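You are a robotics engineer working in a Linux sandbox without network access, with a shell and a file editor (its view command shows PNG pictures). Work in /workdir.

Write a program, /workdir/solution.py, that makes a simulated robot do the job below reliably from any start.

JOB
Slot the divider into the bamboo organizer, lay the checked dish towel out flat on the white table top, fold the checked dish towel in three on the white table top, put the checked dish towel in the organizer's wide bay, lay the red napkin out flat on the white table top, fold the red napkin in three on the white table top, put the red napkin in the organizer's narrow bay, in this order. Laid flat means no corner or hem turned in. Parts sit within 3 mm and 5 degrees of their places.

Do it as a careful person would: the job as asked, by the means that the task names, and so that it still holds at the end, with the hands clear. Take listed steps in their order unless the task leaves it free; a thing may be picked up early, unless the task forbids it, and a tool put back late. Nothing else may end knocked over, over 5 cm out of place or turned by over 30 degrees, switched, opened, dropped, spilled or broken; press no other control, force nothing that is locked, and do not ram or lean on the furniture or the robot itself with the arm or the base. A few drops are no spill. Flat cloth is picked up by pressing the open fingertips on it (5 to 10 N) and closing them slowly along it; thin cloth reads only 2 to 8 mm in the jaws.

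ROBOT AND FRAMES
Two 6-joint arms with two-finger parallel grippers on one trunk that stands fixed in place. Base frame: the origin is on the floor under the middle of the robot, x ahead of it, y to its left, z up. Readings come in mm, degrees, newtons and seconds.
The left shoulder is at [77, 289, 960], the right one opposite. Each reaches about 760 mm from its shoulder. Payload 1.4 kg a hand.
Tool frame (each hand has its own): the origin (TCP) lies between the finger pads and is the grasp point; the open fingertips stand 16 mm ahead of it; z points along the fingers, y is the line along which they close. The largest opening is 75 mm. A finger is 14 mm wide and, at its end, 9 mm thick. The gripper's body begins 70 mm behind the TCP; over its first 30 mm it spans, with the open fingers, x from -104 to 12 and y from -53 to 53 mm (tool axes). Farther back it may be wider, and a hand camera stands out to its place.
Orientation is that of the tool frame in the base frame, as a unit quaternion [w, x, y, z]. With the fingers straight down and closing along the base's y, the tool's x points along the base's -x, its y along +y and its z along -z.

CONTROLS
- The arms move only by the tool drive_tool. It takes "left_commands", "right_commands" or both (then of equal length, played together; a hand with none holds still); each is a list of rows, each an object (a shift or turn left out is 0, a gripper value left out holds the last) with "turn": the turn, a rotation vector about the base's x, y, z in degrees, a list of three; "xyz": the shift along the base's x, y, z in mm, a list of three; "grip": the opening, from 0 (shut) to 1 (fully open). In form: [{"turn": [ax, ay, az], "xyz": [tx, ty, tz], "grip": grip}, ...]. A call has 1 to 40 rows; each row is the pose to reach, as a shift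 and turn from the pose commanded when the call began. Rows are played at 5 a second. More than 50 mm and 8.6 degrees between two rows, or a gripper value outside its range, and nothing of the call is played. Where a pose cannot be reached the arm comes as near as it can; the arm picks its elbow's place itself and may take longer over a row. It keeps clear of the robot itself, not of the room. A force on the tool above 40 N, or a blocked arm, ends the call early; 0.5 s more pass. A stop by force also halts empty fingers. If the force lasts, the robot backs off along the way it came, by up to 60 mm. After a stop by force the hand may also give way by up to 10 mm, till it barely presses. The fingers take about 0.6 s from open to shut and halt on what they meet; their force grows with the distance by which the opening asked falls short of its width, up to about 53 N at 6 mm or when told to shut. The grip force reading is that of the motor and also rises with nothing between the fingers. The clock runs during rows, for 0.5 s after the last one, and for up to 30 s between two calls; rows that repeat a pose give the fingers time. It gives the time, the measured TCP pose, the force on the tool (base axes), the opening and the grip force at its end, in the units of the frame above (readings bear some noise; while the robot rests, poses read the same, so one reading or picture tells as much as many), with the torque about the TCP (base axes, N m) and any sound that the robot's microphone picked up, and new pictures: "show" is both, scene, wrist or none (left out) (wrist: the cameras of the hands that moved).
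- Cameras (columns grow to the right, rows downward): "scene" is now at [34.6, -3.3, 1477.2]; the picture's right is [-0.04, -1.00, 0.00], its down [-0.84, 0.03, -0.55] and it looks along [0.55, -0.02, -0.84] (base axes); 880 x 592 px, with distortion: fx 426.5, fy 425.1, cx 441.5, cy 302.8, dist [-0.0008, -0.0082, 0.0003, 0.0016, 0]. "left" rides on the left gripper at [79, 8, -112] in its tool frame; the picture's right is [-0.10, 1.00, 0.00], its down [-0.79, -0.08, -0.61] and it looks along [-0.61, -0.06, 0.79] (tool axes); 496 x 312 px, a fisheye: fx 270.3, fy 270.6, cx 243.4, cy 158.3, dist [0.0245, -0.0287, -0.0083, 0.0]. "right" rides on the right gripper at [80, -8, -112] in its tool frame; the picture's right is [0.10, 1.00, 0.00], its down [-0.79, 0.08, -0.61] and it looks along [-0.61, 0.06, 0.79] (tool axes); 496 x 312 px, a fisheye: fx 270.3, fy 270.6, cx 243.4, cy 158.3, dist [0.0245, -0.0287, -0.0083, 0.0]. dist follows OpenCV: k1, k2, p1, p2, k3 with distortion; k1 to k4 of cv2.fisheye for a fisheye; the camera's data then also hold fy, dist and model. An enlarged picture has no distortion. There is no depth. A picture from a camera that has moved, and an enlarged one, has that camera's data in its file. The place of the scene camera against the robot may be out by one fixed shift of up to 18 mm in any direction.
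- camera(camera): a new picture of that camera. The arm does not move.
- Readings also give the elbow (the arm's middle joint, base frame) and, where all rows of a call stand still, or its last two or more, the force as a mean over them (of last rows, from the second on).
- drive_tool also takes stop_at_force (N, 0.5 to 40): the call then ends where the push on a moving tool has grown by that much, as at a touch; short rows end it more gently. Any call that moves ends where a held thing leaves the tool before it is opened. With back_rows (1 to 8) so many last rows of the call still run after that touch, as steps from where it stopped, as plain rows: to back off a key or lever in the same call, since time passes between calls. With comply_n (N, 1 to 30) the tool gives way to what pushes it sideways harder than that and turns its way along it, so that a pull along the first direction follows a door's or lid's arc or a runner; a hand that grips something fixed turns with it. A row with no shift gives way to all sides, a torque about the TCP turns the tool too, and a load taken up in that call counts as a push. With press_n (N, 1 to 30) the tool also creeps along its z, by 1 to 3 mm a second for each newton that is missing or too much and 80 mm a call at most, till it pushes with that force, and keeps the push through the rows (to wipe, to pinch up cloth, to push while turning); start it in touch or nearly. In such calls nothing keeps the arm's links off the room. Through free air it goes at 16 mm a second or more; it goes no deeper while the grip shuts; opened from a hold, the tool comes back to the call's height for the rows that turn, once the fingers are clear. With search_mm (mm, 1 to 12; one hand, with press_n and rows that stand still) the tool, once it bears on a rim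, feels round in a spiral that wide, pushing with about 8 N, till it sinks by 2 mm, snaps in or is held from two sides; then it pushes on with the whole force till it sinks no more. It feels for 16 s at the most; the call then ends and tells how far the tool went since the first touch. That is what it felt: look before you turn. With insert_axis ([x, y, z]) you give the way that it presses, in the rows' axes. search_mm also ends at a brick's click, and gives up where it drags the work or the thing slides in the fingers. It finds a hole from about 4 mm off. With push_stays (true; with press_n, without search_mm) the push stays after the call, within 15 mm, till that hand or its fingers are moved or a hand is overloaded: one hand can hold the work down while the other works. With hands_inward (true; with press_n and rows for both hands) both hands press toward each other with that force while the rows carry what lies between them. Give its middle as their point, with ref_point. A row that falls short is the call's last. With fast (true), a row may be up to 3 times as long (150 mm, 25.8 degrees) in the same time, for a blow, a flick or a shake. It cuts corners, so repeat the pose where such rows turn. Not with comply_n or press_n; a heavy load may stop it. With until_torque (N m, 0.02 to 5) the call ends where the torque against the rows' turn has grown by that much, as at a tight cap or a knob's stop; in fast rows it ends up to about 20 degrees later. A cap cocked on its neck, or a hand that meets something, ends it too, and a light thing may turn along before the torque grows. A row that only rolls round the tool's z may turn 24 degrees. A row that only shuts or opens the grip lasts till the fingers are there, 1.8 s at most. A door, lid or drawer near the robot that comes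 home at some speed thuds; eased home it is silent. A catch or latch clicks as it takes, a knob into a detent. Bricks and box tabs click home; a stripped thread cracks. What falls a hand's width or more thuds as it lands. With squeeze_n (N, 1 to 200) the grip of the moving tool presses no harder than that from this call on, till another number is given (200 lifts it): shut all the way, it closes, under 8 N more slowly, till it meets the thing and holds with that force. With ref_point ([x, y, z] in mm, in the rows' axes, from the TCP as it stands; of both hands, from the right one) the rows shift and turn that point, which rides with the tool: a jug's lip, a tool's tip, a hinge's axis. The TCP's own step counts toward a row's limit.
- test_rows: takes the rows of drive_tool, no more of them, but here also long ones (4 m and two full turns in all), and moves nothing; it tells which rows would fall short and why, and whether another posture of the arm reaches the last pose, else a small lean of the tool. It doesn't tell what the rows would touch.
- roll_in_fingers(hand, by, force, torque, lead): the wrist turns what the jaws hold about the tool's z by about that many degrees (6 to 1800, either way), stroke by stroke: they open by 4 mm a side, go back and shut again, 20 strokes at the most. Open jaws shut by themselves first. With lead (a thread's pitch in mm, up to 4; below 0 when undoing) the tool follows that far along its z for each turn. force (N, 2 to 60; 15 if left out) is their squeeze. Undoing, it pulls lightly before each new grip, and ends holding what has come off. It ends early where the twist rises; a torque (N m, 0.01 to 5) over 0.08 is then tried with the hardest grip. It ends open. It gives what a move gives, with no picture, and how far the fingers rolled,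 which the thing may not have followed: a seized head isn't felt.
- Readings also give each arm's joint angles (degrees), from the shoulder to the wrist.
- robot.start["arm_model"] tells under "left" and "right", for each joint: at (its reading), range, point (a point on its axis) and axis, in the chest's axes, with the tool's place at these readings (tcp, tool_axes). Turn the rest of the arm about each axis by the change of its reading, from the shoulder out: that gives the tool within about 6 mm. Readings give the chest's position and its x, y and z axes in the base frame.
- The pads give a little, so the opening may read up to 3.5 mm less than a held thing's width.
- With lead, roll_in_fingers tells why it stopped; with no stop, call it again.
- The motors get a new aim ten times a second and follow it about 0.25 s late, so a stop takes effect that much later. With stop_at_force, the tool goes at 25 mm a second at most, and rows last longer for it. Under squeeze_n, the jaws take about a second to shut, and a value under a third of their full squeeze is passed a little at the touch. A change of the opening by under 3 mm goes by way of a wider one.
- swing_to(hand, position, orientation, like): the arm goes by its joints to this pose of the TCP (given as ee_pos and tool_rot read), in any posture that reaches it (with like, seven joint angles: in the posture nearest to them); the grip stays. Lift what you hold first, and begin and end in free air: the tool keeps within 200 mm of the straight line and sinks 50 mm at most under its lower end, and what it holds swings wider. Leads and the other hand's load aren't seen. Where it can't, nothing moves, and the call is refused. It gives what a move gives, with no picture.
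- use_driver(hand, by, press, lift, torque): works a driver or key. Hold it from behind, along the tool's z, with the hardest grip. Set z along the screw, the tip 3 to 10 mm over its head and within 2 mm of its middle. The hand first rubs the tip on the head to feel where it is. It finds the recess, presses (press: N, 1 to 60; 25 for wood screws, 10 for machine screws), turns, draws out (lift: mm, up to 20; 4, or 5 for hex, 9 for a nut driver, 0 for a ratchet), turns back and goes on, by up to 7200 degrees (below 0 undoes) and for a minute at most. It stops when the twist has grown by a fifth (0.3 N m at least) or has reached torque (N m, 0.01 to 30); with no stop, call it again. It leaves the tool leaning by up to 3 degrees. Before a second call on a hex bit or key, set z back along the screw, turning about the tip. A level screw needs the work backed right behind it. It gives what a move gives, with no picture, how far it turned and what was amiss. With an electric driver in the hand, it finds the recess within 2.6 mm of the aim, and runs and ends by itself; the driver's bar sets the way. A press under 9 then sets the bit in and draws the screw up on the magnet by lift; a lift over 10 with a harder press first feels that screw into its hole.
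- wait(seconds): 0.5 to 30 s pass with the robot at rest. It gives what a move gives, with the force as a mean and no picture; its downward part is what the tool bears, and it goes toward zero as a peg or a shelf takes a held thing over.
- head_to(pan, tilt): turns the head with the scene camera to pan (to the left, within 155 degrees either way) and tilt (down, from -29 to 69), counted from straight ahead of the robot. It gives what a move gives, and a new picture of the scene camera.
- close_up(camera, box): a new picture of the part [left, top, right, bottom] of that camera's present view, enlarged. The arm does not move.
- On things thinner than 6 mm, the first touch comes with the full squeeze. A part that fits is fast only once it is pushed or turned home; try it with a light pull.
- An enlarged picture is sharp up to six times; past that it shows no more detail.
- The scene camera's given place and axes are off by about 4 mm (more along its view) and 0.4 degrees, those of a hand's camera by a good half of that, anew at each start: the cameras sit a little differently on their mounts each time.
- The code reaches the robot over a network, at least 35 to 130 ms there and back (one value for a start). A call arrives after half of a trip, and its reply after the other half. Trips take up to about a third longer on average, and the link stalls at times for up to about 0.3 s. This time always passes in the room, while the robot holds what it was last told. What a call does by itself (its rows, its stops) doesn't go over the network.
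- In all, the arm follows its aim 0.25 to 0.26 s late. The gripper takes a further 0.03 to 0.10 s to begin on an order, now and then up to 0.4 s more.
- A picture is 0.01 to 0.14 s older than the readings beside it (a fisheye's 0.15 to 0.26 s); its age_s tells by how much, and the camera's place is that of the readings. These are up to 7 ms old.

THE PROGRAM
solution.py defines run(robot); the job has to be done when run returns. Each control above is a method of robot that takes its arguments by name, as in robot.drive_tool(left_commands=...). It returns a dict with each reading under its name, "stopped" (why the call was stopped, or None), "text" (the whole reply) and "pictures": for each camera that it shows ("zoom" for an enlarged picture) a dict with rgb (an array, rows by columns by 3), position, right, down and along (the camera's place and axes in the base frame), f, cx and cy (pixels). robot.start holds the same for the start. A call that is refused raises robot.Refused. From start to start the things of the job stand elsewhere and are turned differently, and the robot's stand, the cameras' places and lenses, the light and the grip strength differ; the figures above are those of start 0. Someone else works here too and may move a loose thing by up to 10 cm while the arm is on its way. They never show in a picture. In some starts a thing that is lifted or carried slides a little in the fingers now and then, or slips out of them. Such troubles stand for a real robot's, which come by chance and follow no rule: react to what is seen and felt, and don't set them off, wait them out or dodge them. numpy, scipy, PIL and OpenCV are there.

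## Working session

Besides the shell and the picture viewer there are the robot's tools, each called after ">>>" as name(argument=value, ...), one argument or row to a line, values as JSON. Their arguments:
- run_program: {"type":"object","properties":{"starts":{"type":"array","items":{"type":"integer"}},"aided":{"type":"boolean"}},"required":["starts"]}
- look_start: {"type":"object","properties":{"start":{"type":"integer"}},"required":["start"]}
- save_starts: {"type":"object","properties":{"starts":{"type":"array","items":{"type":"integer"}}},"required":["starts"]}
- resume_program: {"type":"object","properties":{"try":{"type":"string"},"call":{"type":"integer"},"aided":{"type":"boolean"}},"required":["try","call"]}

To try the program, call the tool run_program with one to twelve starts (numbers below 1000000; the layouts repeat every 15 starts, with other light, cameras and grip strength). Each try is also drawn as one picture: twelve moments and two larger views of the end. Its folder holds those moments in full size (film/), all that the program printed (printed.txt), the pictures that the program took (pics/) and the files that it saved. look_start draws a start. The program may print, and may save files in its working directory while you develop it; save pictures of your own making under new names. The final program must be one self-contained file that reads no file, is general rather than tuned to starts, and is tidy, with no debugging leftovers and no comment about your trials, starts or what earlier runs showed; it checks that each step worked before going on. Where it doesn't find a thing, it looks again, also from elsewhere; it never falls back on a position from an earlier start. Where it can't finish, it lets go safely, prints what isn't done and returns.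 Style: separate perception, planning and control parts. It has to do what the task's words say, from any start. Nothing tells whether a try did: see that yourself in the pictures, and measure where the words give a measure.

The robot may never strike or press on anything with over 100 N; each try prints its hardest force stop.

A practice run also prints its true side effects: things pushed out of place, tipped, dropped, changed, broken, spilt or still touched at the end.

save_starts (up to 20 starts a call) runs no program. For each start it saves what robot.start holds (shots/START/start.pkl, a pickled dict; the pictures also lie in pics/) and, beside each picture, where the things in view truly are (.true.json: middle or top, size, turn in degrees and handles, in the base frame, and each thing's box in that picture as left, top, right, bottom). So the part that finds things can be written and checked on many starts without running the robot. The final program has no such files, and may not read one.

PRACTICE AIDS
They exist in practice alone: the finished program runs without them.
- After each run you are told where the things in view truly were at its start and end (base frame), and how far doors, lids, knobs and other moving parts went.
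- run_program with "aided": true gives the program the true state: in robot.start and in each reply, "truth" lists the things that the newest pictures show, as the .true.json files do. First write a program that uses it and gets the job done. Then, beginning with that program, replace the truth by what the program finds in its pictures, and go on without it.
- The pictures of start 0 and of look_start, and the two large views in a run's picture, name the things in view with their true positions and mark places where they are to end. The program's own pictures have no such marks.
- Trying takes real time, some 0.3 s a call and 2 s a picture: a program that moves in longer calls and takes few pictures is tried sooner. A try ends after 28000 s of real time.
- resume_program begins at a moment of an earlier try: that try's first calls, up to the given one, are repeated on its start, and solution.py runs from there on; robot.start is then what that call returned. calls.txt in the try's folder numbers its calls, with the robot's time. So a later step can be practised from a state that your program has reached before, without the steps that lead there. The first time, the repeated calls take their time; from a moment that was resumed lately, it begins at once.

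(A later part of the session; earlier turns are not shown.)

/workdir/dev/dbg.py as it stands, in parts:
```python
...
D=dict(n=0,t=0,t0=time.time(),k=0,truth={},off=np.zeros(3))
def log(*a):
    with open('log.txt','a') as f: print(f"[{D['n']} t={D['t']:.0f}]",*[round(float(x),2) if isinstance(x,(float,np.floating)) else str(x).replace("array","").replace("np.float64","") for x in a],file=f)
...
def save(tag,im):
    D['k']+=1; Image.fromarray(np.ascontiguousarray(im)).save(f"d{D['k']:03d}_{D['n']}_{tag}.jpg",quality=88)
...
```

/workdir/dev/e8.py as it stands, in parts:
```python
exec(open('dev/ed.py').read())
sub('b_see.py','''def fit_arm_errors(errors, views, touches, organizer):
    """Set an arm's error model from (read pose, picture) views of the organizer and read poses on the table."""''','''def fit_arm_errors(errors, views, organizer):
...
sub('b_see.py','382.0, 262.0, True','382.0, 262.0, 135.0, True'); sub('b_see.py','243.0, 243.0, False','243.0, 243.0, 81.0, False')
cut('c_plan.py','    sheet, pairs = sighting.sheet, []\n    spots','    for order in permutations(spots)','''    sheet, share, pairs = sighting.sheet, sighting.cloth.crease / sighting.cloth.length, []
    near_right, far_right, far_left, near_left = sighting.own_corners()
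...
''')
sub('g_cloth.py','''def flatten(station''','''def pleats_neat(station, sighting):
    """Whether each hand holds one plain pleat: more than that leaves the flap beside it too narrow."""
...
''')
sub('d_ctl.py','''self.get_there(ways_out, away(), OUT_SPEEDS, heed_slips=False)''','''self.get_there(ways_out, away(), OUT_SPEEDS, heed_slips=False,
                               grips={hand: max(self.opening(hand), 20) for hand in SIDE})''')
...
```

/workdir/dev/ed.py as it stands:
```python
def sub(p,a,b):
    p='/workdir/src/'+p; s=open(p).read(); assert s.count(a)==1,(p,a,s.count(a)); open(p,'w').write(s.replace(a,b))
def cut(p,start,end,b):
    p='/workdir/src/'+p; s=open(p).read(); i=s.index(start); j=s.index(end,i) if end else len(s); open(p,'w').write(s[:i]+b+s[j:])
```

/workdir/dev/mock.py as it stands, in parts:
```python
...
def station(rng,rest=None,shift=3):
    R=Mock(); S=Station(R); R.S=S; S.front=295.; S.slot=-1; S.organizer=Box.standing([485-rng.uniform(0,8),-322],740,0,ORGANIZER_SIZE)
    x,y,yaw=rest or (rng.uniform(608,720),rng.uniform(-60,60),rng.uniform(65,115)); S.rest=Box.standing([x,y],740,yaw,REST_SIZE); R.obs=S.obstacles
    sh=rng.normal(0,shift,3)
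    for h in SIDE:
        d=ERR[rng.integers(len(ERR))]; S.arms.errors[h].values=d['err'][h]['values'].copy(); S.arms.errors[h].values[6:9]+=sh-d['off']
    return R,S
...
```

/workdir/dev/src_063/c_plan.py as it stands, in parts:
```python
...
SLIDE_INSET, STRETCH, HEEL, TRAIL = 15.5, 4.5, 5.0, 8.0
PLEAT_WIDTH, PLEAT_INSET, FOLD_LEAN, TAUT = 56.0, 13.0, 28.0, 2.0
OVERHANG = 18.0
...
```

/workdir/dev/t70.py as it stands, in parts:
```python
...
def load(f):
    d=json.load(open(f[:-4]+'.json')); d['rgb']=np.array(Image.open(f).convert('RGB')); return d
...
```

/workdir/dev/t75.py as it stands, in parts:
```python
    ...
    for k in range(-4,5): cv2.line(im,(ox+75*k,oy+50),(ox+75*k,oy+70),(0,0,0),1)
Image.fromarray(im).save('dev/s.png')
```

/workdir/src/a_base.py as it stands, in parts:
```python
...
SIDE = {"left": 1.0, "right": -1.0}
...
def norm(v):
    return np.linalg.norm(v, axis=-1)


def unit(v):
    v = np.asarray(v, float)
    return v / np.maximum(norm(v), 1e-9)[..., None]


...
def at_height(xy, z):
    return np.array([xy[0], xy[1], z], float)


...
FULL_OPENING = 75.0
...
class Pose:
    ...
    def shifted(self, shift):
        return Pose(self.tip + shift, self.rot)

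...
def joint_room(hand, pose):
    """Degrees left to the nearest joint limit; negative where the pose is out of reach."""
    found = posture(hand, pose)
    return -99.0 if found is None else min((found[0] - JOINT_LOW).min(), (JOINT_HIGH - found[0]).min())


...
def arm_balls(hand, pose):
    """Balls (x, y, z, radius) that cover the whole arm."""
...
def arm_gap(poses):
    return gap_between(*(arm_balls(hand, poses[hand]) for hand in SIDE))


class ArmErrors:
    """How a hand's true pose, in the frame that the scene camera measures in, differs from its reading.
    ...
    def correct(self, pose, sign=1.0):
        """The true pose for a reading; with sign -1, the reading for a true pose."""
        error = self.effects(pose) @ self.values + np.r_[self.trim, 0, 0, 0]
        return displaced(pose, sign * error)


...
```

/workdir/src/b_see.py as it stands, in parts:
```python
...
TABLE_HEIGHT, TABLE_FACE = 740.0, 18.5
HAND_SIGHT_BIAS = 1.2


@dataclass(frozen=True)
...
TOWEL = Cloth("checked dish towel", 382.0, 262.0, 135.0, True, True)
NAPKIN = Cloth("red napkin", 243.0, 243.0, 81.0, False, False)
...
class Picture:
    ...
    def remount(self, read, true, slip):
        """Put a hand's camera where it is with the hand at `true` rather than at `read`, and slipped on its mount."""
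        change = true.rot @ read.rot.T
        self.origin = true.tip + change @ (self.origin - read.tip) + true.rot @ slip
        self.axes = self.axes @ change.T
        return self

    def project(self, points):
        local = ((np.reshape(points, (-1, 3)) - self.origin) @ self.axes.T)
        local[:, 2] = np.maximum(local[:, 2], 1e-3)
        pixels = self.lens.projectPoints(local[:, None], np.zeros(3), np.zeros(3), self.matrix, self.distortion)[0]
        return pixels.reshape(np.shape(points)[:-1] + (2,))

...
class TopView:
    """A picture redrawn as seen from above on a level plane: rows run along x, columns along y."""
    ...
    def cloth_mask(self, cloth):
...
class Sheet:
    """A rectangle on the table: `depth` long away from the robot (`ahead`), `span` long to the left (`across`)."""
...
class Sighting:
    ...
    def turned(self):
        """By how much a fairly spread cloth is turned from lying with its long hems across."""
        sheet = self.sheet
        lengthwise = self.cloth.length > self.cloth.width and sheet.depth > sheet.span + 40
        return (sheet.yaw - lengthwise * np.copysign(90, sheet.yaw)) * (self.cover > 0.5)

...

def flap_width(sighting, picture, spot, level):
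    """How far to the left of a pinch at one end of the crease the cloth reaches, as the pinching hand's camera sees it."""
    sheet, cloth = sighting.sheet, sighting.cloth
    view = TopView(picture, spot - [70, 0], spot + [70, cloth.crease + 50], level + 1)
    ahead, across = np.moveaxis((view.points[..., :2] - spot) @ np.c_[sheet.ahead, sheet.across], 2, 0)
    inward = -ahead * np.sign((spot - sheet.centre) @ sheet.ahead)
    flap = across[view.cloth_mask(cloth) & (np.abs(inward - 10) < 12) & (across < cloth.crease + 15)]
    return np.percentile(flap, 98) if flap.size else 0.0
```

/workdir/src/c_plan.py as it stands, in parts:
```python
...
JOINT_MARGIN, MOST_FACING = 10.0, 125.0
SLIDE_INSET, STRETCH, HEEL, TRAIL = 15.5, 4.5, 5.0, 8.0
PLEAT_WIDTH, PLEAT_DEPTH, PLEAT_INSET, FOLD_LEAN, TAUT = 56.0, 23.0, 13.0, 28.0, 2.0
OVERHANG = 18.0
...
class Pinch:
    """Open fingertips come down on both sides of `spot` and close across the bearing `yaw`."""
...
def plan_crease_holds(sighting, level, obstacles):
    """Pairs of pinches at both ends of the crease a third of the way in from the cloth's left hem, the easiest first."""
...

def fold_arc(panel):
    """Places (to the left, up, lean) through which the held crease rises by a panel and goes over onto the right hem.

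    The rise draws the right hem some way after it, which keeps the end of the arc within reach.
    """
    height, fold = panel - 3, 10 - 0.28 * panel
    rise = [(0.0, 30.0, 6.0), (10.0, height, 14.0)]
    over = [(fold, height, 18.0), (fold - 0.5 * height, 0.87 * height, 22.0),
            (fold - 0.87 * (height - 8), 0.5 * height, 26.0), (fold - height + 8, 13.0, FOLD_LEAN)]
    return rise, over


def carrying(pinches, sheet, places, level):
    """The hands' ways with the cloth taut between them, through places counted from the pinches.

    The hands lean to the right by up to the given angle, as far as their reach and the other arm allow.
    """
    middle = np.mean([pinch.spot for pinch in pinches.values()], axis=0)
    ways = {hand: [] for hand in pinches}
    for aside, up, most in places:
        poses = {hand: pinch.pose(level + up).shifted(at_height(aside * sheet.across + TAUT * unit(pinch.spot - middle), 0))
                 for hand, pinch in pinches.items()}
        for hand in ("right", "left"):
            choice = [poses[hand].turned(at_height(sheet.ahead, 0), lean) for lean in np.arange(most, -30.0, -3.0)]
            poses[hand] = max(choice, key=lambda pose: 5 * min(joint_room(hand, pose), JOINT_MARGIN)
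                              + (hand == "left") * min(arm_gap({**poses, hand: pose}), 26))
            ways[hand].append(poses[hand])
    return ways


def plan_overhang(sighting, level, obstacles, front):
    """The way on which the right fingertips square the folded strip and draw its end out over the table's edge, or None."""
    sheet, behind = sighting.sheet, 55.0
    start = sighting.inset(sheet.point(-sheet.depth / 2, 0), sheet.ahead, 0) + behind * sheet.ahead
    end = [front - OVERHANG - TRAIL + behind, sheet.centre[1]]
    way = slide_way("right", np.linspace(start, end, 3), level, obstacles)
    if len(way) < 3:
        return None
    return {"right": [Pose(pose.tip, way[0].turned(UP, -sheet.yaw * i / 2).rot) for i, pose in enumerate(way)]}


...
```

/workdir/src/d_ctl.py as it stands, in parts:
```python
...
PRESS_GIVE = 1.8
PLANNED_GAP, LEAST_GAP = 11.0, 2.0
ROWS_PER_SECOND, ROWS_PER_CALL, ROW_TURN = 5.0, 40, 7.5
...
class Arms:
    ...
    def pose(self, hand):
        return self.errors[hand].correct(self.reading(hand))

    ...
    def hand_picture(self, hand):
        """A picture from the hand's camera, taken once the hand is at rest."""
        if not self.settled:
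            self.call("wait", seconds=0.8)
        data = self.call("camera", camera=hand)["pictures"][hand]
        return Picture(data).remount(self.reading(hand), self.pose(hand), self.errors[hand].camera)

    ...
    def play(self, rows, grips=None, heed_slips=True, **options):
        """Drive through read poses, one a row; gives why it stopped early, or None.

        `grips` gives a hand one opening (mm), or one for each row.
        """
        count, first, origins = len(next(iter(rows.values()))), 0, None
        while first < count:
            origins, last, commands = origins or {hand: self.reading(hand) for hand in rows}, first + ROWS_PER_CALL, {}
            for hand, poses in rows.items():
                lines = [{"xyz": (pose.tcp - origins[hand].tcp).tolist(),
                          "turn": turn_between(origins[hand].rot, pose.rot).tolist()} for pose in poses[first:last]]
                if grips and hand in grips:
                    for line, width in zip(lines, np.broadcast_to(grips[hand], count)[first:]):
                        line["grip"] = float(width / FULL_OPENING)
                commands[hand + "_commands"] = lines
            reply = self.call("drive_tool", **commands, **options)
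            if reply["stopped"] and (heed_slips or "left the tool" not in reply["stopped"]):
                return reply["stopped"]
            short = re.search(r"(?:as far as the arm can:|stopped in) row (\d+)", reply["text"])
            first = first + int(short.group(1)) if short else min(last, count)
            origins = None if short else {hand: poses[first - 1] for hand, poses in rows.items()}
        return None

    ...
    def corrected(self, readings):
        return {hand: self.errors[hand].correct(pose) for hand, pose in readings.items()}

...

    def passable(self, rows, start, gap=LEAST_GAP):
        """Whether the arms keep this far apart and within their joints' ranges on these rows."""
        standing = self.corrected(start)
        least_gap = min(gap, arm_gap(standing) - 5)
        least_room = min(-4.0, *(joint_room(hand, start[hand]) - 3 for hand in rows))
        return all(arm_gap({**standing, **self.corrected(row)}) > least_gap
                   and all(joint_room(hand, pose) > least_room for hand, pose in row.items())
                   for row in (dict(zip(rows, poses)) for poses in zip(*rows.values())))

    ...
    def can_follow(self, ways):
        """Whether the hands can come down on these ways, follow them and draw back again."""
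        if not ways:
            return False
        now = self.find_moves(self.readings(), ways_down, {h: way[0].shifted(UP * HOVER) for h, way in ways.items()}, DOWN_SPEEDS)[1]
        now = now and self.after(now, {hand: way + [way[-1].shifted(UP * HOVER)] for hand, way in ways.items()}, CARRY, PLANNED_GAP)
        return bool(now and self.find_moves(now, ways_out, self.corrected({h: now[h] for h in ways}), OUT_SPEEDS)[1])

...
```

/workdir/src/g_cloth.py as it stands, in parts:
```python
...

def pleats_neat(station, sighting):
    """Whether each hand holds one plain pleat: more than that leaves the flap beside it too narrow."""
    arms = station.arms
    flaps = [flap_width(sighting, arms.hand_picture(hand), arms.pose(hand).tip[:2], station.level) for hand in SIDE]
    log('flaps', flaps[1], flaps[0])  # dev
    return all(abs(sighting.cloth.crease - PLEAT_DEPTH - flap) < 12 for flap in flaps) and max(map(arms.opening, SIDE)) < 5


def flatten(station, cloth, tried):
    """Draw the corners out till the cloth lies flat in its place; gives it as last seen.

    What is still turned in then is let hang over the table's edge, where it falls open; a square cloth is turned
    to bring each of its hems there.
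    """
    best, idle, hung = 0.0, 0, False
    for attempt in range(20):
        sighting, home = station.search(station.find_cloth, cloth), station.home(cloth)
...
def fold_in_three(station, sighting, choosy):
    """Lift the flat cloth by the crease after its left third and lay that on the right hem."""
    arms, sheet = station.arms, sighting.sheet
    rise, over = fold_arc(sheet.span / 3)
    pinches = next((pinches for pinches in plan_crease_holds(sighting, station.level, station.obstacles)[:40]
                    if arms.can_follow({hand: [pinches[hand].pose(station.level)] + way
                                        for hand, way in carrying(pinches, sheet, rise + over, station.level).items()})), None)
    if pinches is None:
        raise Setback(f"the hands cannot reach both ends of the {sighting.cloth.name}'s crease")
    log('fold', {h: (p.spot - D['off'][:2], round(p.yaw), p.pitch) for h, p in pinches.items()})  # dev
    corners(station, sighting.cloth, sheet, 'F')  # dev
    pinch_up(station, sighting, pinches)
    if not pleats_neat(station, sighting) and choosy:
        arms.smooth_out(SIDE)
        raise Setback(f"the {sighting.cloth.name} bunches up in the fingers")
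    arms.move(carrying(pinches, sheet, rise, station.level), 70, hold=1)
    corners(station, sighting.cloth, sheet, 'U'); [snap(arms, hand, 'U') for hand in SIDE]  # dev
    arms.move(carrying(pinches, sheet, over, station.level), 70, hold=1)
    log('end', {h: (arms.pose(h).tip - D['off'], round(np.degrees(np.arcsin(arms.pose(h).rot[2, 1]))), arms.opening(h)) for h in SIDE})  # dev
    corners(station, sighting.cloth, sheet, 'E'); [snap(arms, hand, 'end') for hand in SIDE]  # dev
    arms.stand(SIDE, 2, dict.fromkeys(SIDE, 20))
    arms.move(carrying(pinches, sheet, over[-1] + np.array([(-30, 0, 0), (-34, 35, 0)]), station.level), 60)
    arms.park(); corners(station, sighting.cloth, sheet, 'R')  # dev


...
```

```bash
cd /workdir; cat > dev/t77.py <<'E'
import sys; runs=sys.argv[1:]; sys.argv=sys.argv[:1]
exec(open('dev/mock.py').read())
for d in runs:
    ks=glob.glob(d+'/f*.pkl')
    if not ks: continue
    K=pickle.load(open(ks[0],'rb')); E={h:ArmErrors(h) for h in SIDE}
    for h in SIDE: vars(E[h]).update(K['err'][h]); E[h].trim[:]=0
    L=open(d+'/log.txt').read().split('\n')
    for i,l in enumerate(L):
        if ' fold {' in l:
            n=[float(x) for x in re.findall(r'-?\d+\.?\d*',l.split('fold')[1])]
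            P={'left':Pinch(np.array(n[:2])+K['off'][:2],n[2],n[3]),'right':Pinch(np.array(n[4:6])+K['off'][:2],n[6],n[7])}
            span=382 if n[0]-n[4]>228 else 243; sh=Sheet(np.zeros(2),0,1,1); r,o=fold_arc(span/3); W=carrying(P,sh,[(0,0,0)]+r+o,K['plain']['level'])
            T=[{h:W[h][k] for h in SIDE} for k in range(7)]
            bad=any('other arm' in x for x in L[i:i+14])
            print(d[-4:],span,n[6:8],n[2:4],'true',[round(arm_gap(t)) for t in T],'read',[round(arm_gap({h:E[h].correct(t[h],-1) for h in SIDE})) for t in T],'BLOCK'*bad)
            if bad:
                for t in T[1:3]:
                    a,b=(arm_balls(h,E[h].correct(t[h],-1)) for h in SIDE); g=norm(a[:,None,:3]-b[None,:,:3])-a[:,None,3]-b[None,:,3]; k=np.unravel_index(g.argmin(),g.shape); print('   ',k,a[k[0]],b[k[1]])
E
python3 dev/t77.py runs/064_* runs/062_*
```

```text
4020 382 [-15.0, 20.0] [0.0, 32.0] true [28, 28, 27, 26, 27, 28, 29] read [17, 16, 13, 14, 15, 16, 17] 
4020 382 [-13.0, 20.0] [2.0, 32.0] true [30, 30, 28, 30, 29, 31, 32] read [18, 18, 16, 18, 17, 19, 20] 
4020 243 [-1.0, 32.0] [-1.0, 20.0] true [35, 34, 29, 33, 33, 35, 36] read [24, 23, 21, 21, 21, 23, 24] 
4081 382 [-1.0, 26.0] [-1.0, 26.0] true [45, 44, 29, 31, 46, 49, 51] read [40, 34, 23, 28, 53, 56, 57] 
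4084 382 [0.0, 14.0] [0.0, 20.0] true [24, 26, 26, 26, 29, 34, 37] read [30, 32, 32, 32, 33, 37, 39] 
4084 382 [-1.0, 20.0] [-1.0, 32.0] true [31, 31, 27, 28, 29, 30, 30] read [39, 39, 33, 34, 37, 37, 38] 
4086 382 [-1.0, 20.0] [-1.0, 32.0] true [30, 30, 27, 28, 28, 28, 29] read [37, 37, 22, 25, 26, 36, 35] 
4088 382 [-15.0, 20.0] [0.0, 20.0] true [29, 28, 28, 31, 39, 44, 47] read [19, 25, 13, 26, 44, 50, 53] BLOCK
    (np.int64(5), np.int64(11)) [ 297.4  204.8 1078.8   52. ] [ 287.2   92.7 1028.7   46. ]
    (np.int64(5), np.int64(14)) [ 283.2  225.5 1112.8   52. ] [ 329.2  147.2 1067.5   36. ]
4088 382 [0.0, 20.0] [0.0, 32.0] true [29, 29, 26, 28, 28, 28, 29] read [34, 34, 28, 30, 29, 34, 35] 
4088 382 [-1.0, 20.0] [-1.0, 32.0] true [32, 32, 27, 30, 30, 30, 30] read [36, 36, 29, 31, 31, 36, 37] 
4088 243 [0.0, 32.0] [0.0, 20.0] true [37, 36, 33, 29, 36, 37, 38] read [34, 24, 18, 14, 25, 42, 43] BLOCK
    (np.int64(4), np.int64(14)) [ 253.3  226.2 1058.3   52. ] [308.7 180.7 972.   36. ]
    (np.int64(5), np.int64(14)) [ 286.9  224.1 1107.    52. ] [ 307.9  162.9 1023.4   36. ]
4089 382 [1.0, 14.0] [1.0, 20.0] true [26, 27, 27, 27, 33, 41, 41] read [34, 35, 35, 34, 34, 38, 38] 
4090 382 [0.0, 20.0] [0.0, 20.0] true [34, 33, 29, 30, 42, 47, 50] read [33, 31, 29, 29, 42, 45, 48] 
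4095 382 [-16.0, 20.0] [-1.0, 32.0] true [27, 27, 26, 27, 26, 27, 28] read [21, 21, 16, 18, 20, 20, 21] 
4095 382 [-15.0, 20.0] [0.0, 32.0] true [29, 29, 27, 28, 27, 28, 29] read [22, 23, 17, 20, 19, 21, 21] 
4095 243 [-2.0, 32.0] [-2.0, 20.0] true [37, 34, 27, 32, 36, 38, 39] read [34, 33, 31, 30, 30, 31, 32] 
4095 243 [0.0, 26.0] [0.0, 14.0] true [30, 29, 26, 28, 43, 48, 48] read [31, 30, 31, 30, 37, 42, 42] 
4099 382 [15.0, 20.0] [0.0, 20.0] true [33, 27, 31, 42, 51, 58, 61] read [42, 31, 36, 48, 55, 59, 61] 
4099 382 [0.0, 20.0] [0.0, 26.0] true [36, 36, 29, 32, 39, 44, 46] read [43, 43, 34, 37, 42, 45, 46] 
4099 243 [-2.0, 32.0] [-2.0, 20.0] true [35, 28, 28, 26, 38, 41, 42] read [40, 32, 31, 31, 44, 45, 46] 
4099 243 [1.0, 26.0] [1.0, 20.0] true [34, 34, 27, 33, 34, 36, 38] read [41, 41, 31, 38, 41, 42, 42] 
4101 382 [15.0, 20.0] [-15.0, 26.0] true [38, 38, 28, 28, 49, 57, 57] read [50, 49, 30, 28, 55, 65, 64] 
4101 243 [0.0, 32.0] [0.0, 20.0] true [35, 34, 32, 29, 34, 35, 36] read [37, 27, 21, 24, 36, 51, 51] 
4101 243 [2.0, 26.0] [2.0, 14.0] true [35, 27, 31, 33, 40, 42, 44] read [31, 20, 25, 28, 53, 53, 55] 
4103 382 [15.0, 20.0] [0.0, 14.0] true [33, 32, 32, 55, 65, 71, 74] read [7, 7, 17, 52, 65, 71, 74] BLOCK
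    (np.int64(5), np.int64(14)) [ 312.5  210.2 1050.6   52. ] [327.3 150.4 978.3  36. ]
    (np.int64(5), np.int64(14)) [ 303.4  233.8 1085.4   52. ] [ 326.6  131.5 1075.1   36. ]
4103 243 [1.0, 32.0] [1.0, 20.0] true [37, 36, 32, 29, 37, 39, 40] read [32, 20, 12, 8, 41, 42, 43] 
4104 382 [15.0, 20.0] [0.0, 14.0] true [29, 27, 30, 52, 62, 68, 71] read [32, 31, 27, 60, 70, 73, 75] 
4104 243 [0.0, 32.0] [0.0, 20.0] true [39, 36, 31, 28, 38, 39, 40] read [44, 30, 25, 31, 45, 56, 55] 
4104 243 [1.0, 26.0] [1.0, 20.0] true [29, 30, 28, 28, 29, 32, 32] read [45, 39, 31, 29, 47, 46, 46] 
4026 382 [0.0, 20.0] [0.0, 20.0] true [28, 28, 28, 28, 35, 41, 44] read [37, 35, 29, 31, 43, 47, 49] 
4026 243 [0.0, 32.0] [0.0, 20.0] true [37, 38, 27, 32, 36, 38, 40] read [43, 32, 22, 29, 43, 51, 51] 
4027 382 [-1.0, 26.0] [-1.0, 26.0] true [45, 45, 30, 32, 47, 51, 52] read [44, 44, 31, 33, 46, 51, 52] 
4027 243 [0.0, 32.0] [0.0, 20.0] true [37, 32, 33, 32, 38, 40, 42] read [36, 36, 34, 35, 36, 40, 42] 
4028 382 [1.0, 20.0] [1.0, 32.0] true [32, 32, 28, 29, 26, 31, 31] read [35, 35, 31, 31, 28, 39, 40] 
4029 382 [15.0, 20.0] [0.0, 14.0] true [31, 29, 30, 55, 65, 71, 75] read [38, 38, 34, 67, 78, 84, 87] 
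4029 243 [0.0, 32.0] [0.0, 26.0] true [34, 34, 27, 27, 31, 32, 32] read [54, 52, 29, 35, 46, 53, 53] 
4033 382 [0.0, 26.0] [0.0, 26.0] true [47, 47, 27, 27, 49, 53, 54] read [44, 43, 29, 27, 47, 52, 54] 
4033 243 [-1.0, 32.0] [-1.0, 26.0] true [34, 34, 29, 31, 32, 31, 31] read [31, 31, 32, 32, 33, 32, 32] 
4035 382 [-1.0, 14.0] [-1.0, 20.0] true [27, 27, 27, 27, 31, 36, 39] read [19, 18, 16, 15, 19, 24, 27] 
4035 243 [0.0, 26.0] [0.0, 14.0] true [31, 30, 29, 30, 40, 45, 45] read [21, 19, 20, 20, 27, 33, 33] 
4041 382 [14.0, 20.0] [-1.0, 20.0] true [29, 29, 28, 30, 45, 50, 52] read [39, 38, 33, 36, 53, 56, 59] 
4041 243 [-1.0, 32.0] [-1.0, 20.0] true [39, 37, 33, 30, 37, 39, 41] read [47, 37, 33, 35, 48, 49, 49] 
4042 382 [-1.0, 26.0] [-1.0, 26.0] true [45, 45, 27, 26, 47, 50, 50] read [42, 41, 27, 25, 43, 48, 48] 
4042 243 [-1.0, 32.0] [-1.0, 20.0] true [37, 34, 27, 33, 37, 40, 41] read [34, 33, 31, 31, 33, 36, 38] 
4043 382 [1.0, 20.0] [1.0, 32.0] true [30, 30, 28, 29, 27, 29, 30] read [34, 35, 29, 30, 28, 38, 39] 
4043 243 [-1.0, 26.0] [-1.0, 14.0] true [28, 28, 28, 29, 35, 39, 42] read [18, 7, 11, 11, 37, 45, 48] BLOCK
    (np.int64(5), np.int64(14)) [ 308.9  212.3 1061.2   52. ] [321.4 180.  972.5  36. ]
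    (np.int64(5), np.int64(14)) [ 299.3  231.4 1091.4   52. ] [ 320.6  161.8 1024.3   36. ]
4044 382 [0.0, 20.0] [0.0, 20.0] true [34, 34, 30, 33, 41, 49, 49] read [41, 41, 32, 37, 48, 52, 52] 
4044 243 [-1.0, 32.0] [-1.0, 26.0] true [34, 34, 33, 32, 30, 32, 32] read [47, 47, 32, 36, 36, 47, 47] 
4048 382 [0.0, 26.0] [0.0, 26.0] true [46, 46, 27, 27, 48, 52, 53] read [41, 41, 26, 23, 47, 51, 53] 
4048 243 [-1.0, 32.0] [-1.0, 20.0] true [39, 31, 31, 30, 40, 43, 44] read [32, 31, 28, 25, 38, 40, 42] 
```

```bash
cd /workdir; cat > dev/e9.py <<'E'
exec(open('dev/ed.py').read())
cut('b_see.py','def flap_width(',None,'''def pleat_flaws(sighting, picture, spot, level):
    """What a hand's camera sees amiss beside its pinch at one end of the crease, in mm.

    Gives how much more than one plain pleat the flap to the left has lost, and how far the hem bulges.
    """
    cloth, outward = sighting.cloth, np.sign(spot[0] - sighting.sheet.centre[0])
    view = TopView(picture, spot - [60, 125], spot + [60, cloth.crease + 15], level + 1)
    beyond, across = outward * (view.points[:, :1, 0] - spot[0]), view.points[0, :, 1] - spot[1]
    mask = view.cloth_mask(cloth)
    covered = across[(mask & (np.abs(beyond + 10) < 12)).mean(0) > 0.08]
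    flap, hem = covered.max(initial=0), np.where(mask, beyond, -60).max(0)
    sides = [(across > low) & (across < high) for low, high in ((16, np.clip(flap - 18, 26, 90)), (-100, -16))]
    bulge = max(np.ptp(hem[side] - np.polyval(np.polyfit(across[side], hem[side], 1), across[side])) for side in sides)
    return cloth.crease - PLEAT_DEPTH - flap, bulge
''')
sub('c_plan.py','PLEAT_WIDTH, PLEAT_DEPTH, PLEAT_INSET, FOLD_LEAN, TAUT = 56.0, 23.0, 13.0, 28.0, 2.0','PLEAT_WIDTH, PLEAT_INSET, FOLD_LEAN, TAUT = 56.0, 13.0, 28.0, 2.0')
sub('b_see.py','HAND_SIGHT_BIAS = 1.2\n','HAND_SIGHT_BIAS = 1.2\nPLEAT_DEPTH = 23.0\n')
cut('g_cloth.py','def pleats_neat(','def flatten(','''def pleats_neat(station, sighting):
    """Whether each hand holds one plain pleat."""
    arms = station.arms
    flaws = [pleat_flaws(sighting, arms.hand_picture(hand), arms.pose(hand).tip[:2], station.level) for hand in SIDE]
    log('flaws', np.array(flaws[::-1]).ravel())  # dev
    return all(abs(loss) < 12 and bulge < 10 for loss, bulge in flaws) and max(map(arms.opening, SIDE)) < 5


''')
cut('c_plan.py','def fold_arc(','    rise = [','''def fold_arc(cloth):
    """Places (to the left, up, lean) through which the held crease rises till the flap hangs free and goes over onto the right hem.

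    The rise draws the right hem some way after it, which keeps the end of the arc within reach.
    """
    height = cloth.crease - PLEAT_DEPTH + 12
    fold = -18 - 0.085 * height
    fold -= D.get('more', 0) * cloth.checked  # dev
''')
sub('g_cloth.py','fold_arc(sheet.span / 3)','fold_arc(sighting.cloth)')
cut('c_plan.py','def carrying(','def plan_overhang','''def carrying(pinches, sheet, places, level, gap):
    """The hands' ways with the cloth taut between them, through places counted from the pinches.

    The hands lean to the right by up to the given angle, as far as their reach and the `gap` between the arms allow.
    """
    def fitness(hand, poses):
        return 5 * min(joint_room(hand, poses[hand]), JOINT_MARGIN) + (min(gap(poses), 26) if hand == "left" else 0)

    middle = np.mean([pinch.spot for pinch in pinches.values()], axis=0)
    ways = {hand: [] for hand in pinches}
    for aside, up, most in places:
        poses = {hand: pinch.pose(level + up).shifted(at_height(aside * sheet.across + TAUT * unit(pinch.spot - middle), 0))
                 for hand, pinch in pinches.items()}
        for hand in ("right", "left"):
            choice = [{**poses, hand: poses[hand].turned(at_height(sheet.ahead, 0), lean)} for lean in np.arange(most, -30.0, -3.0)]
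            poses = max(choice, key=lambda leant: fitness(hand, leant))
            ways[hand].append(poses[hand])
    return ways


''')
sub('d_ctl.py','''    def passable(self''','''    def gap(self, readings):
        """How near the arms come to each other, truly or by the robot's own, more wary reckoning."""
        return min(arm_gap(self.corrected(readings)), arm_gap(readings) - GUARD)

    def gap_at(self, poses):
        return self.gap({hand: self.errors[hand].correct(pose, -1) for hand, pose in poses.items()})

    def passable(self''')
sub('d_ctl.py','''        standing = self.corrected(start)
        least_gap = min(gap, arm_gap(standing) - 5)''','''        least_gap = min(gap, self.gap(start) - 5)''')
sub('d_ctl.py','all(arm_gap({**standing, **self.corrected(row)}) > least_gap','all(self.gap({**start, **row}) > least_gap')
sub('d_ctl.py','PLANNED_GAP, LEAST_GAP = 11.0, 2.0','PLANNED_GAP, LEAST_GAP, GUARD = 11.0, 2.0, 6.0')
sub('d_ctl.py','float(width / FULL_OPENING)','min(float(width / FULL_OPENING), 1.0)')
cut('g_cloth.py','    arms, sheet = station.arms, sighting.sheet\n    rise, over','    if pinches is None:','''    def through(pinches, places):
        return carrying(pinches, sheet, places, station.level, arms.gap_at)

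    arms, sheet = station.arms, sighting.sheet
    rise, over = fold_arc(sighting.cloth)
    pinches = next((pinches for pinches in plan_crease_holds(sighting, station.level, station.obstacles)[:40]
                    if arms.can_follow({hand: [pinches[hand].pose(station.level)] + way
                                        for hand, way in through(pinches, rise + over).items()})), None)
''')
sub('g_cloth.py','carrying(pinches, sheet, rise, station.level)','through(pinches, rise)')
sub('g_cloth.py','carrying(pinches, sheet, over, station.level)','through(pinches, over)')
sub('g_cloth.py','carrying(pinches, sheet, over[-1] + np.array([(-30, 0, 0), (-34, 35, 0)]), station.level)','through(pinches, over[-1] + np.array([(-30, 0, 0), (-34, 35, 0)]))')
E
python3 dev/e9.py; cat dev/m1.py; cat > dev/t78.py <<'E'
import sys; sys.argv=sys.argv[:1]
exec(open('dev/t70.py').read())
from types import SimpleNamespace as N
for s in pickle.load(open('dev/pinches.pkl','rb')):
    if s['open']<0.45 or '063' in s['f'][:9]: continue
    q,p=view(s['f'],s['hand']); e=ArmErrors(s['hand']); e.values=s['values']; t=e.correct(q); p.remount(q,t,np.zeros(3)); cloth=TOWEL if s['kind']=='c' else NAPKIN
    a,b=pleat_flaws(N(cloth=cloth,sheet=N(centre=[440,0])),p,t.tip[:2],t.tip[2]-14)
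    if abs(a)>8 or b>7.5: print(s['kind'],s['tag'],round(a),round(b,1),s['L'],s['R'])
E
python3 dev/t78.py
```

```text
exec(open('dev/mock.py').read())
rng=np.random.default_rng(int(sys.argv[1]))
for k in range(int(sys.argv[2])):
    R,S=station(rng,[(610,18,91),(633,25,111),None][k%3]); cloth=(TOWEL,NAPKIN)[k//3%2]; home=S.home(cloth)
    sh=Sheet(home.centre+rng.normal(0,5,2),rng.normal(0,1.5),cloth.width,cloth.length); s=quad(cloth,sh.corners()); t=time.time()
    p=plan_crease_holds(s,740,S.obstacles)[0]
    try: fold_in_three(S,s); S.arms.park(); r='ok'
    except Setback as e: r=str(e)
    print(k,cloth.name[:3],S.rest.centre[:2],sh.centre,p and {h:(int(q.spot[0]),int(q.yaw),int(q.pitch)) for h,q in p.items()},r,'gap %.0f clear %.0f'%(R.gap,R.clear),len(R.bad),R.bad[:1],'%.1fs'%(time.time()-t))
c 4026:132l -9 4.5 13 24
c 4026:132r -9 3.2 12 23
c 4027:148l -12 5.0 16 20
c 4028:162l 5 17.7 31 18
c 4029:146l 1 12.5 24 17
c 4029:146r -10 3.3 17 27
c 4033:136l -12 5.0 14 23
c 4033:136r -9 2.7 12 33
r 4033:239r -13 1.9 19 24
c 4035:165l -4 8.3 17 24
c 4035:165r 19 6.5 43 23
c 4041:180l -9 6.8 13 24
c 4041:180r -6 9.4 20 32
c 4042:136l -13 5.4 16 22
c 4042:136r -11 2.5 12 32
r 4042:238r -15 2.0 18 26
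c 4043:163l 1 10.6 31 25
c 4043:163r -11 2.8 13 24
r 4043:292r -11 1.9 23 23
c 4044:142r 16 8.4 45 37
r 4044:254r -9 2.1 24 25
c 4048:136l -8 5.7 15 20
c 4048:136r -9 2.6 14 29
r 4048:237r -13 3.6 16 27
c 4020:154l -16 6.9 22 16
c 4020:217l -13 5.9 21 21
c 4081:145l -13 5.9 24 18
c 4084:147l -4 14.1 27 38
c 4084:147r -14 2.4 19 25
c 4084:210l -12 9.1 27 38
c 4084:210r -9 12.0 21 26
c 4086:148l -16 4.7 20 13
c 4086:148r -9 2.4 21 25
c 4088:135l -13 8.3 22 18
c 4088:135r -5 8.1 20 22
c 4088:211l -14 4.4 24 22
c 4088:211r -10 2.1 18 27
c 4088:281l -13 10.2 26 19
c 4088:281r -12 3.2 16 26
r 4088:396l -11 1.9 23 21
r 4088:396r 34 2.4 17 27
c 4089:166l -8 6.2 26 16
c 4090:153l -11 5.0 22 14
c 4090:153r -10 1.9 19 27
c 4095:144l -6 10.4 22 15
c 4095:181l -6 8.9 22 14
c 4095:181r -4 39.8 29 32
c 4099:145l -10 9.2 22 18
c 4099:186l -10 4.8 23 13
c 4099:186r -11 2.5 21 26
r 4099:383r -8 2.9 20 23
c 4101:159l -12 33.5 25 20
c 4101:170l -11 34.0 20 19
c 4101:170r -4 10.5 41 25
c 4103:178r -17 4.4 22 27
r 4103:294r -9 3.2 19 26
c 4104:176l -15 5.8 24 18
c 4104:176r -17 2.3 24 24
r 4104:319l -8 3.1 26 18
r 4104:319r -9 1.6 21 21
r 4104:396r -10 2.3 21 23
```

```bash
cd /workdir; cat > dev/t79.py <<'E'
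import sys; tags=sys.argv[1:]; sys.argv=sys.argv[:1]
exec(open('dev/t70.py').read())
ims=[]
for s in pickle.load(open('dev/pinches.pkl','rb')):
    if s['tag'] not in tags: continue
    q,p=view(s['f'],s['hand']); e=ArmErrors(s['hand']); e.values=s['values']; t=e.correct(q); p.remount(q,t,np.zeros(3)); cloth=TOWEL if s['kind']=='c' else NAPKIN
    spot=t.tip[:2]; v=TopView(p,spot-[60,125],spot+[60,150],t.tip[2]-8); px=p.project(v.points).astype(np.float32); im=cv2.remap(p.rgb,px[...,0],px[...,1],cv2.INTER_LINEAR).astype(np.uint8)
    m=v.cloth_mask(cloth); im[m&~ndimage.binary_erosion(m)]=(0,255,0); im=cv2.resize(im[::-1,::-1],(550,240)); cv2.putText(im,s['tag'],(2,14),0,0.5,(255,0,0),1); ims.append(im)
ims+=[ims[0]*0]*(-len(ims)%3); Image.fromarray(np.vstack([np.hstack(ims[i:i+3]) for i in range(0,len(ims),3)])).save('dev/s.png')
E
python3 dev/t79.py 4101:170l 4101:170r 4095:181r 4088:396r 4088:281l 4084:210l 4084:210r 4084:147l 4095:144l 4041:180r 4033:136l 4033:136r
```

```text
(no output)
```

View /workdir/dev/s.png

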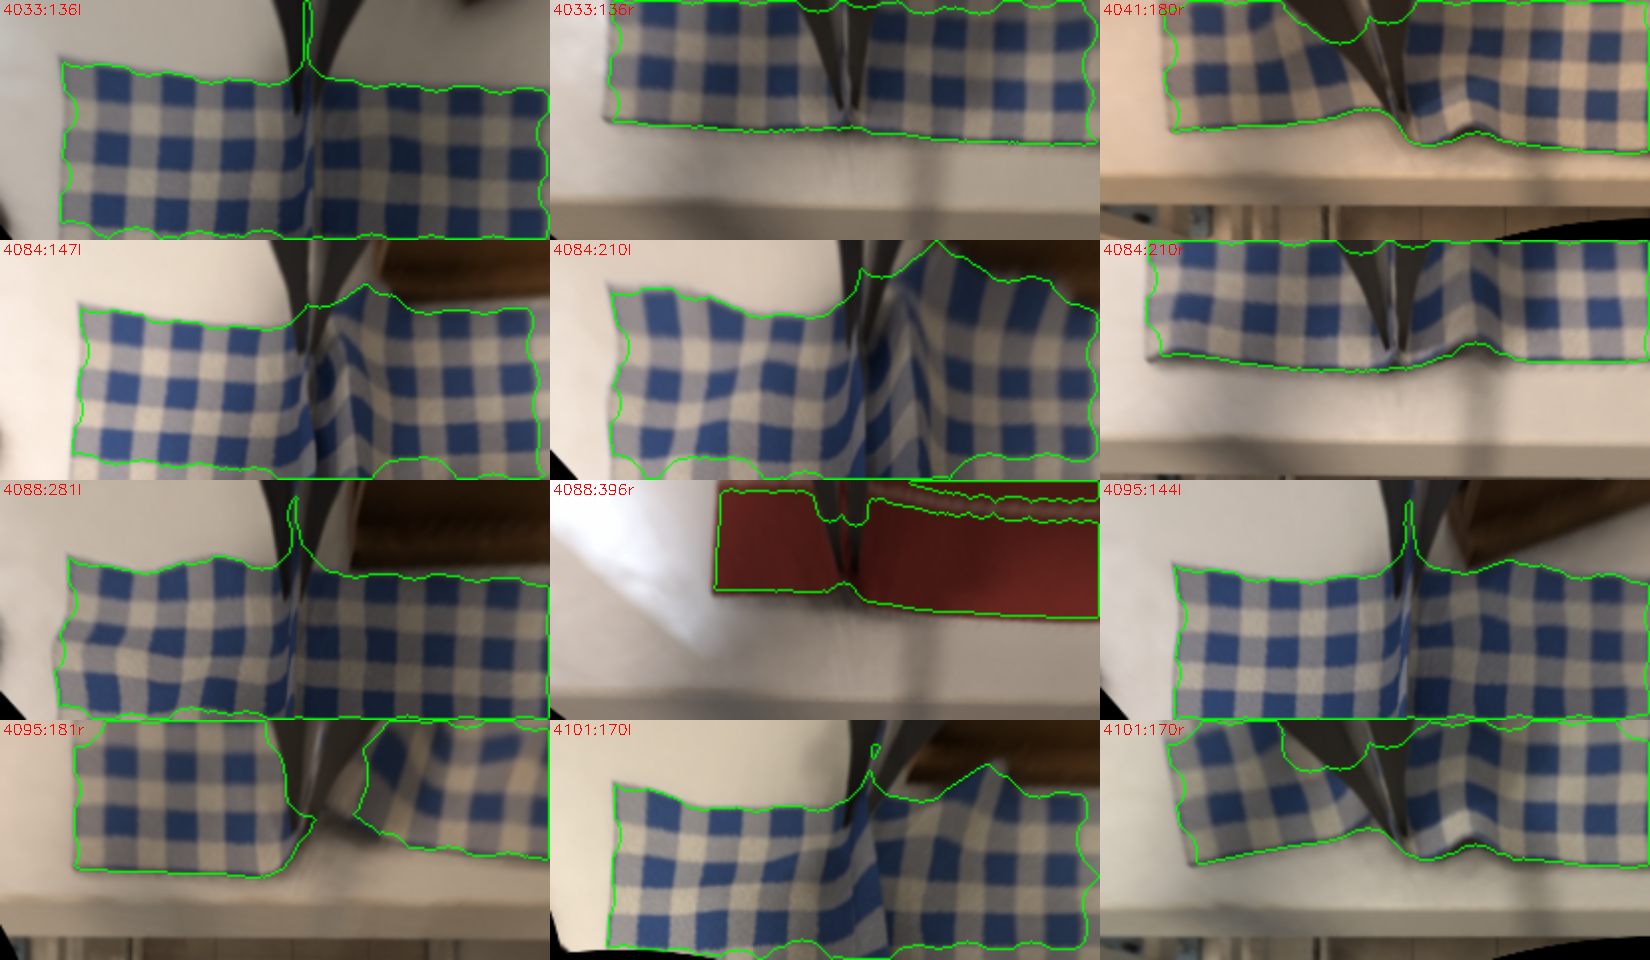

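```bash
cd /workdir; ls; ls dev | head -200; wc -l src/*.py; cat dev/mk.sh dev/fin.sh dev/ed.py
```

```text
__pycache__
dev
pics
runs
shots
solution.py
src
src_old1
start0
al_1.pkl
al_26.pkl
al_28.pkl
al_3.pkl
al_48.pkl
al_7.pkl
an1.py
an2.py
an3.py
cal.pkl
cal.py
cal2.py
cal3.py
cal4.py
cal5.py
cal6.py
cal7.py
cl.py
cs.py
ctl.py
dbg.py
divreach.py
e1.py
e2.py
e3.py
e4.py
e5.py
e6.py
e7.py
e8.py
e9.py
ed.py
ends.py
ends2.py
err_0_left.pkl
err_0_right.pkl
err_14_left.pkl
err_14_right.pkl
err_6_left.pkl
err_6_right.pkl
fin.sh
fl.py
hp.py
kin.py
lg.sh
lib.py
m0.png
m1.png
m1.py
m2.png
m2.py
m3.py
m4.py
m5.py
m6.py
m7.py
mk.sh
mock.py
off.py
pinches.pkl
pinches2.pkl
pl.py
pp.py
ps.py
queue.txt
s.png
s1.png
s2.png
sh.py
sheet.py
show.sh
src_040
src_045
src_048
src_052
src_055
src_059
src_063
stw.py
t1.py
t10.py
t11.py
t12.py
t13.py
t14.py
t2.py
t20.py
t21.py
t22.py
t3.py
t30.py
t31.py
t32.py
t33.py
t34.py
t35.py
t36.py
t37.py
t38.py
t39.py
t4.py
t40.py
t41.py
t42.py
t43.py
t44.py
t45.py
t46.py
t47.py
t5.py
t50.py
t51.py
t53.py
t54.py
t6.py
t60.py
t61.py
t62.py
t63.py
t7.py
t70.py
t71.py
t72.py
t73.py
t74.py
t75.py
t76.py
t77.py
t78.py
t79.py
t8.py
t9.py
x1.py
x10.py
x11.py
x12.py
x2.py
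x3.py
x4.py
x5.py
x6.py
x7.py
x8.py
x9.py
y1.py
y10.py
y11.py
y12.py
y13.py
y14.py
y15.py
y16.py
y17.py
y18.py
y2.py
y3.py
y4.py
y5.py
y6.py
y7.py
y8.py
y9.py
zc.py
   236 src/a_base.py
   566 src/b_see.py
   350 src/c_plan.py
   257 src/d_ctl.py
   200 src/e_look.py
    21 src/e_retry.py
   156 src/f_div.py
   218 src/g_cloth.py
    19 src/h_run.py
  2023 total
#!/bin/bash
# solution.py = src parts + the given dev files
cd /workdir; cat src/[a-z]_*.py > solution.py; for f in "$@"; do cat dev/$f >> solution.py; done; python3 -m py_compile solution.py && date
#!/bin/bash
# final build: the sources without the dev lines
cd /workdir; cat src/[a-z]_*.py | grep -v '# dev$' > solution.py; python3 -m py_compile solution.py && (python3 -m pyflakes solution.py 2>/dev/null; grep -n 'log(\|D\[\|snap(\|keep(\|truth' solution.py; wc -l solution.py; date)
def sub(p,a,b):
    p='/workdir/src/'+p; s=open(p).read(); assert s.count(a)==1,(p,a,s.count(a)); open(p,'w').write(s.replace(a,b))
def cut(p,start,end,b):
    p='/workdir/src/'+p; s=open(p).read(); i=s.index(start); j=s.index(end,i) if end else len(s); open(p,'w').write(s[:i]+b+s[j:])
```

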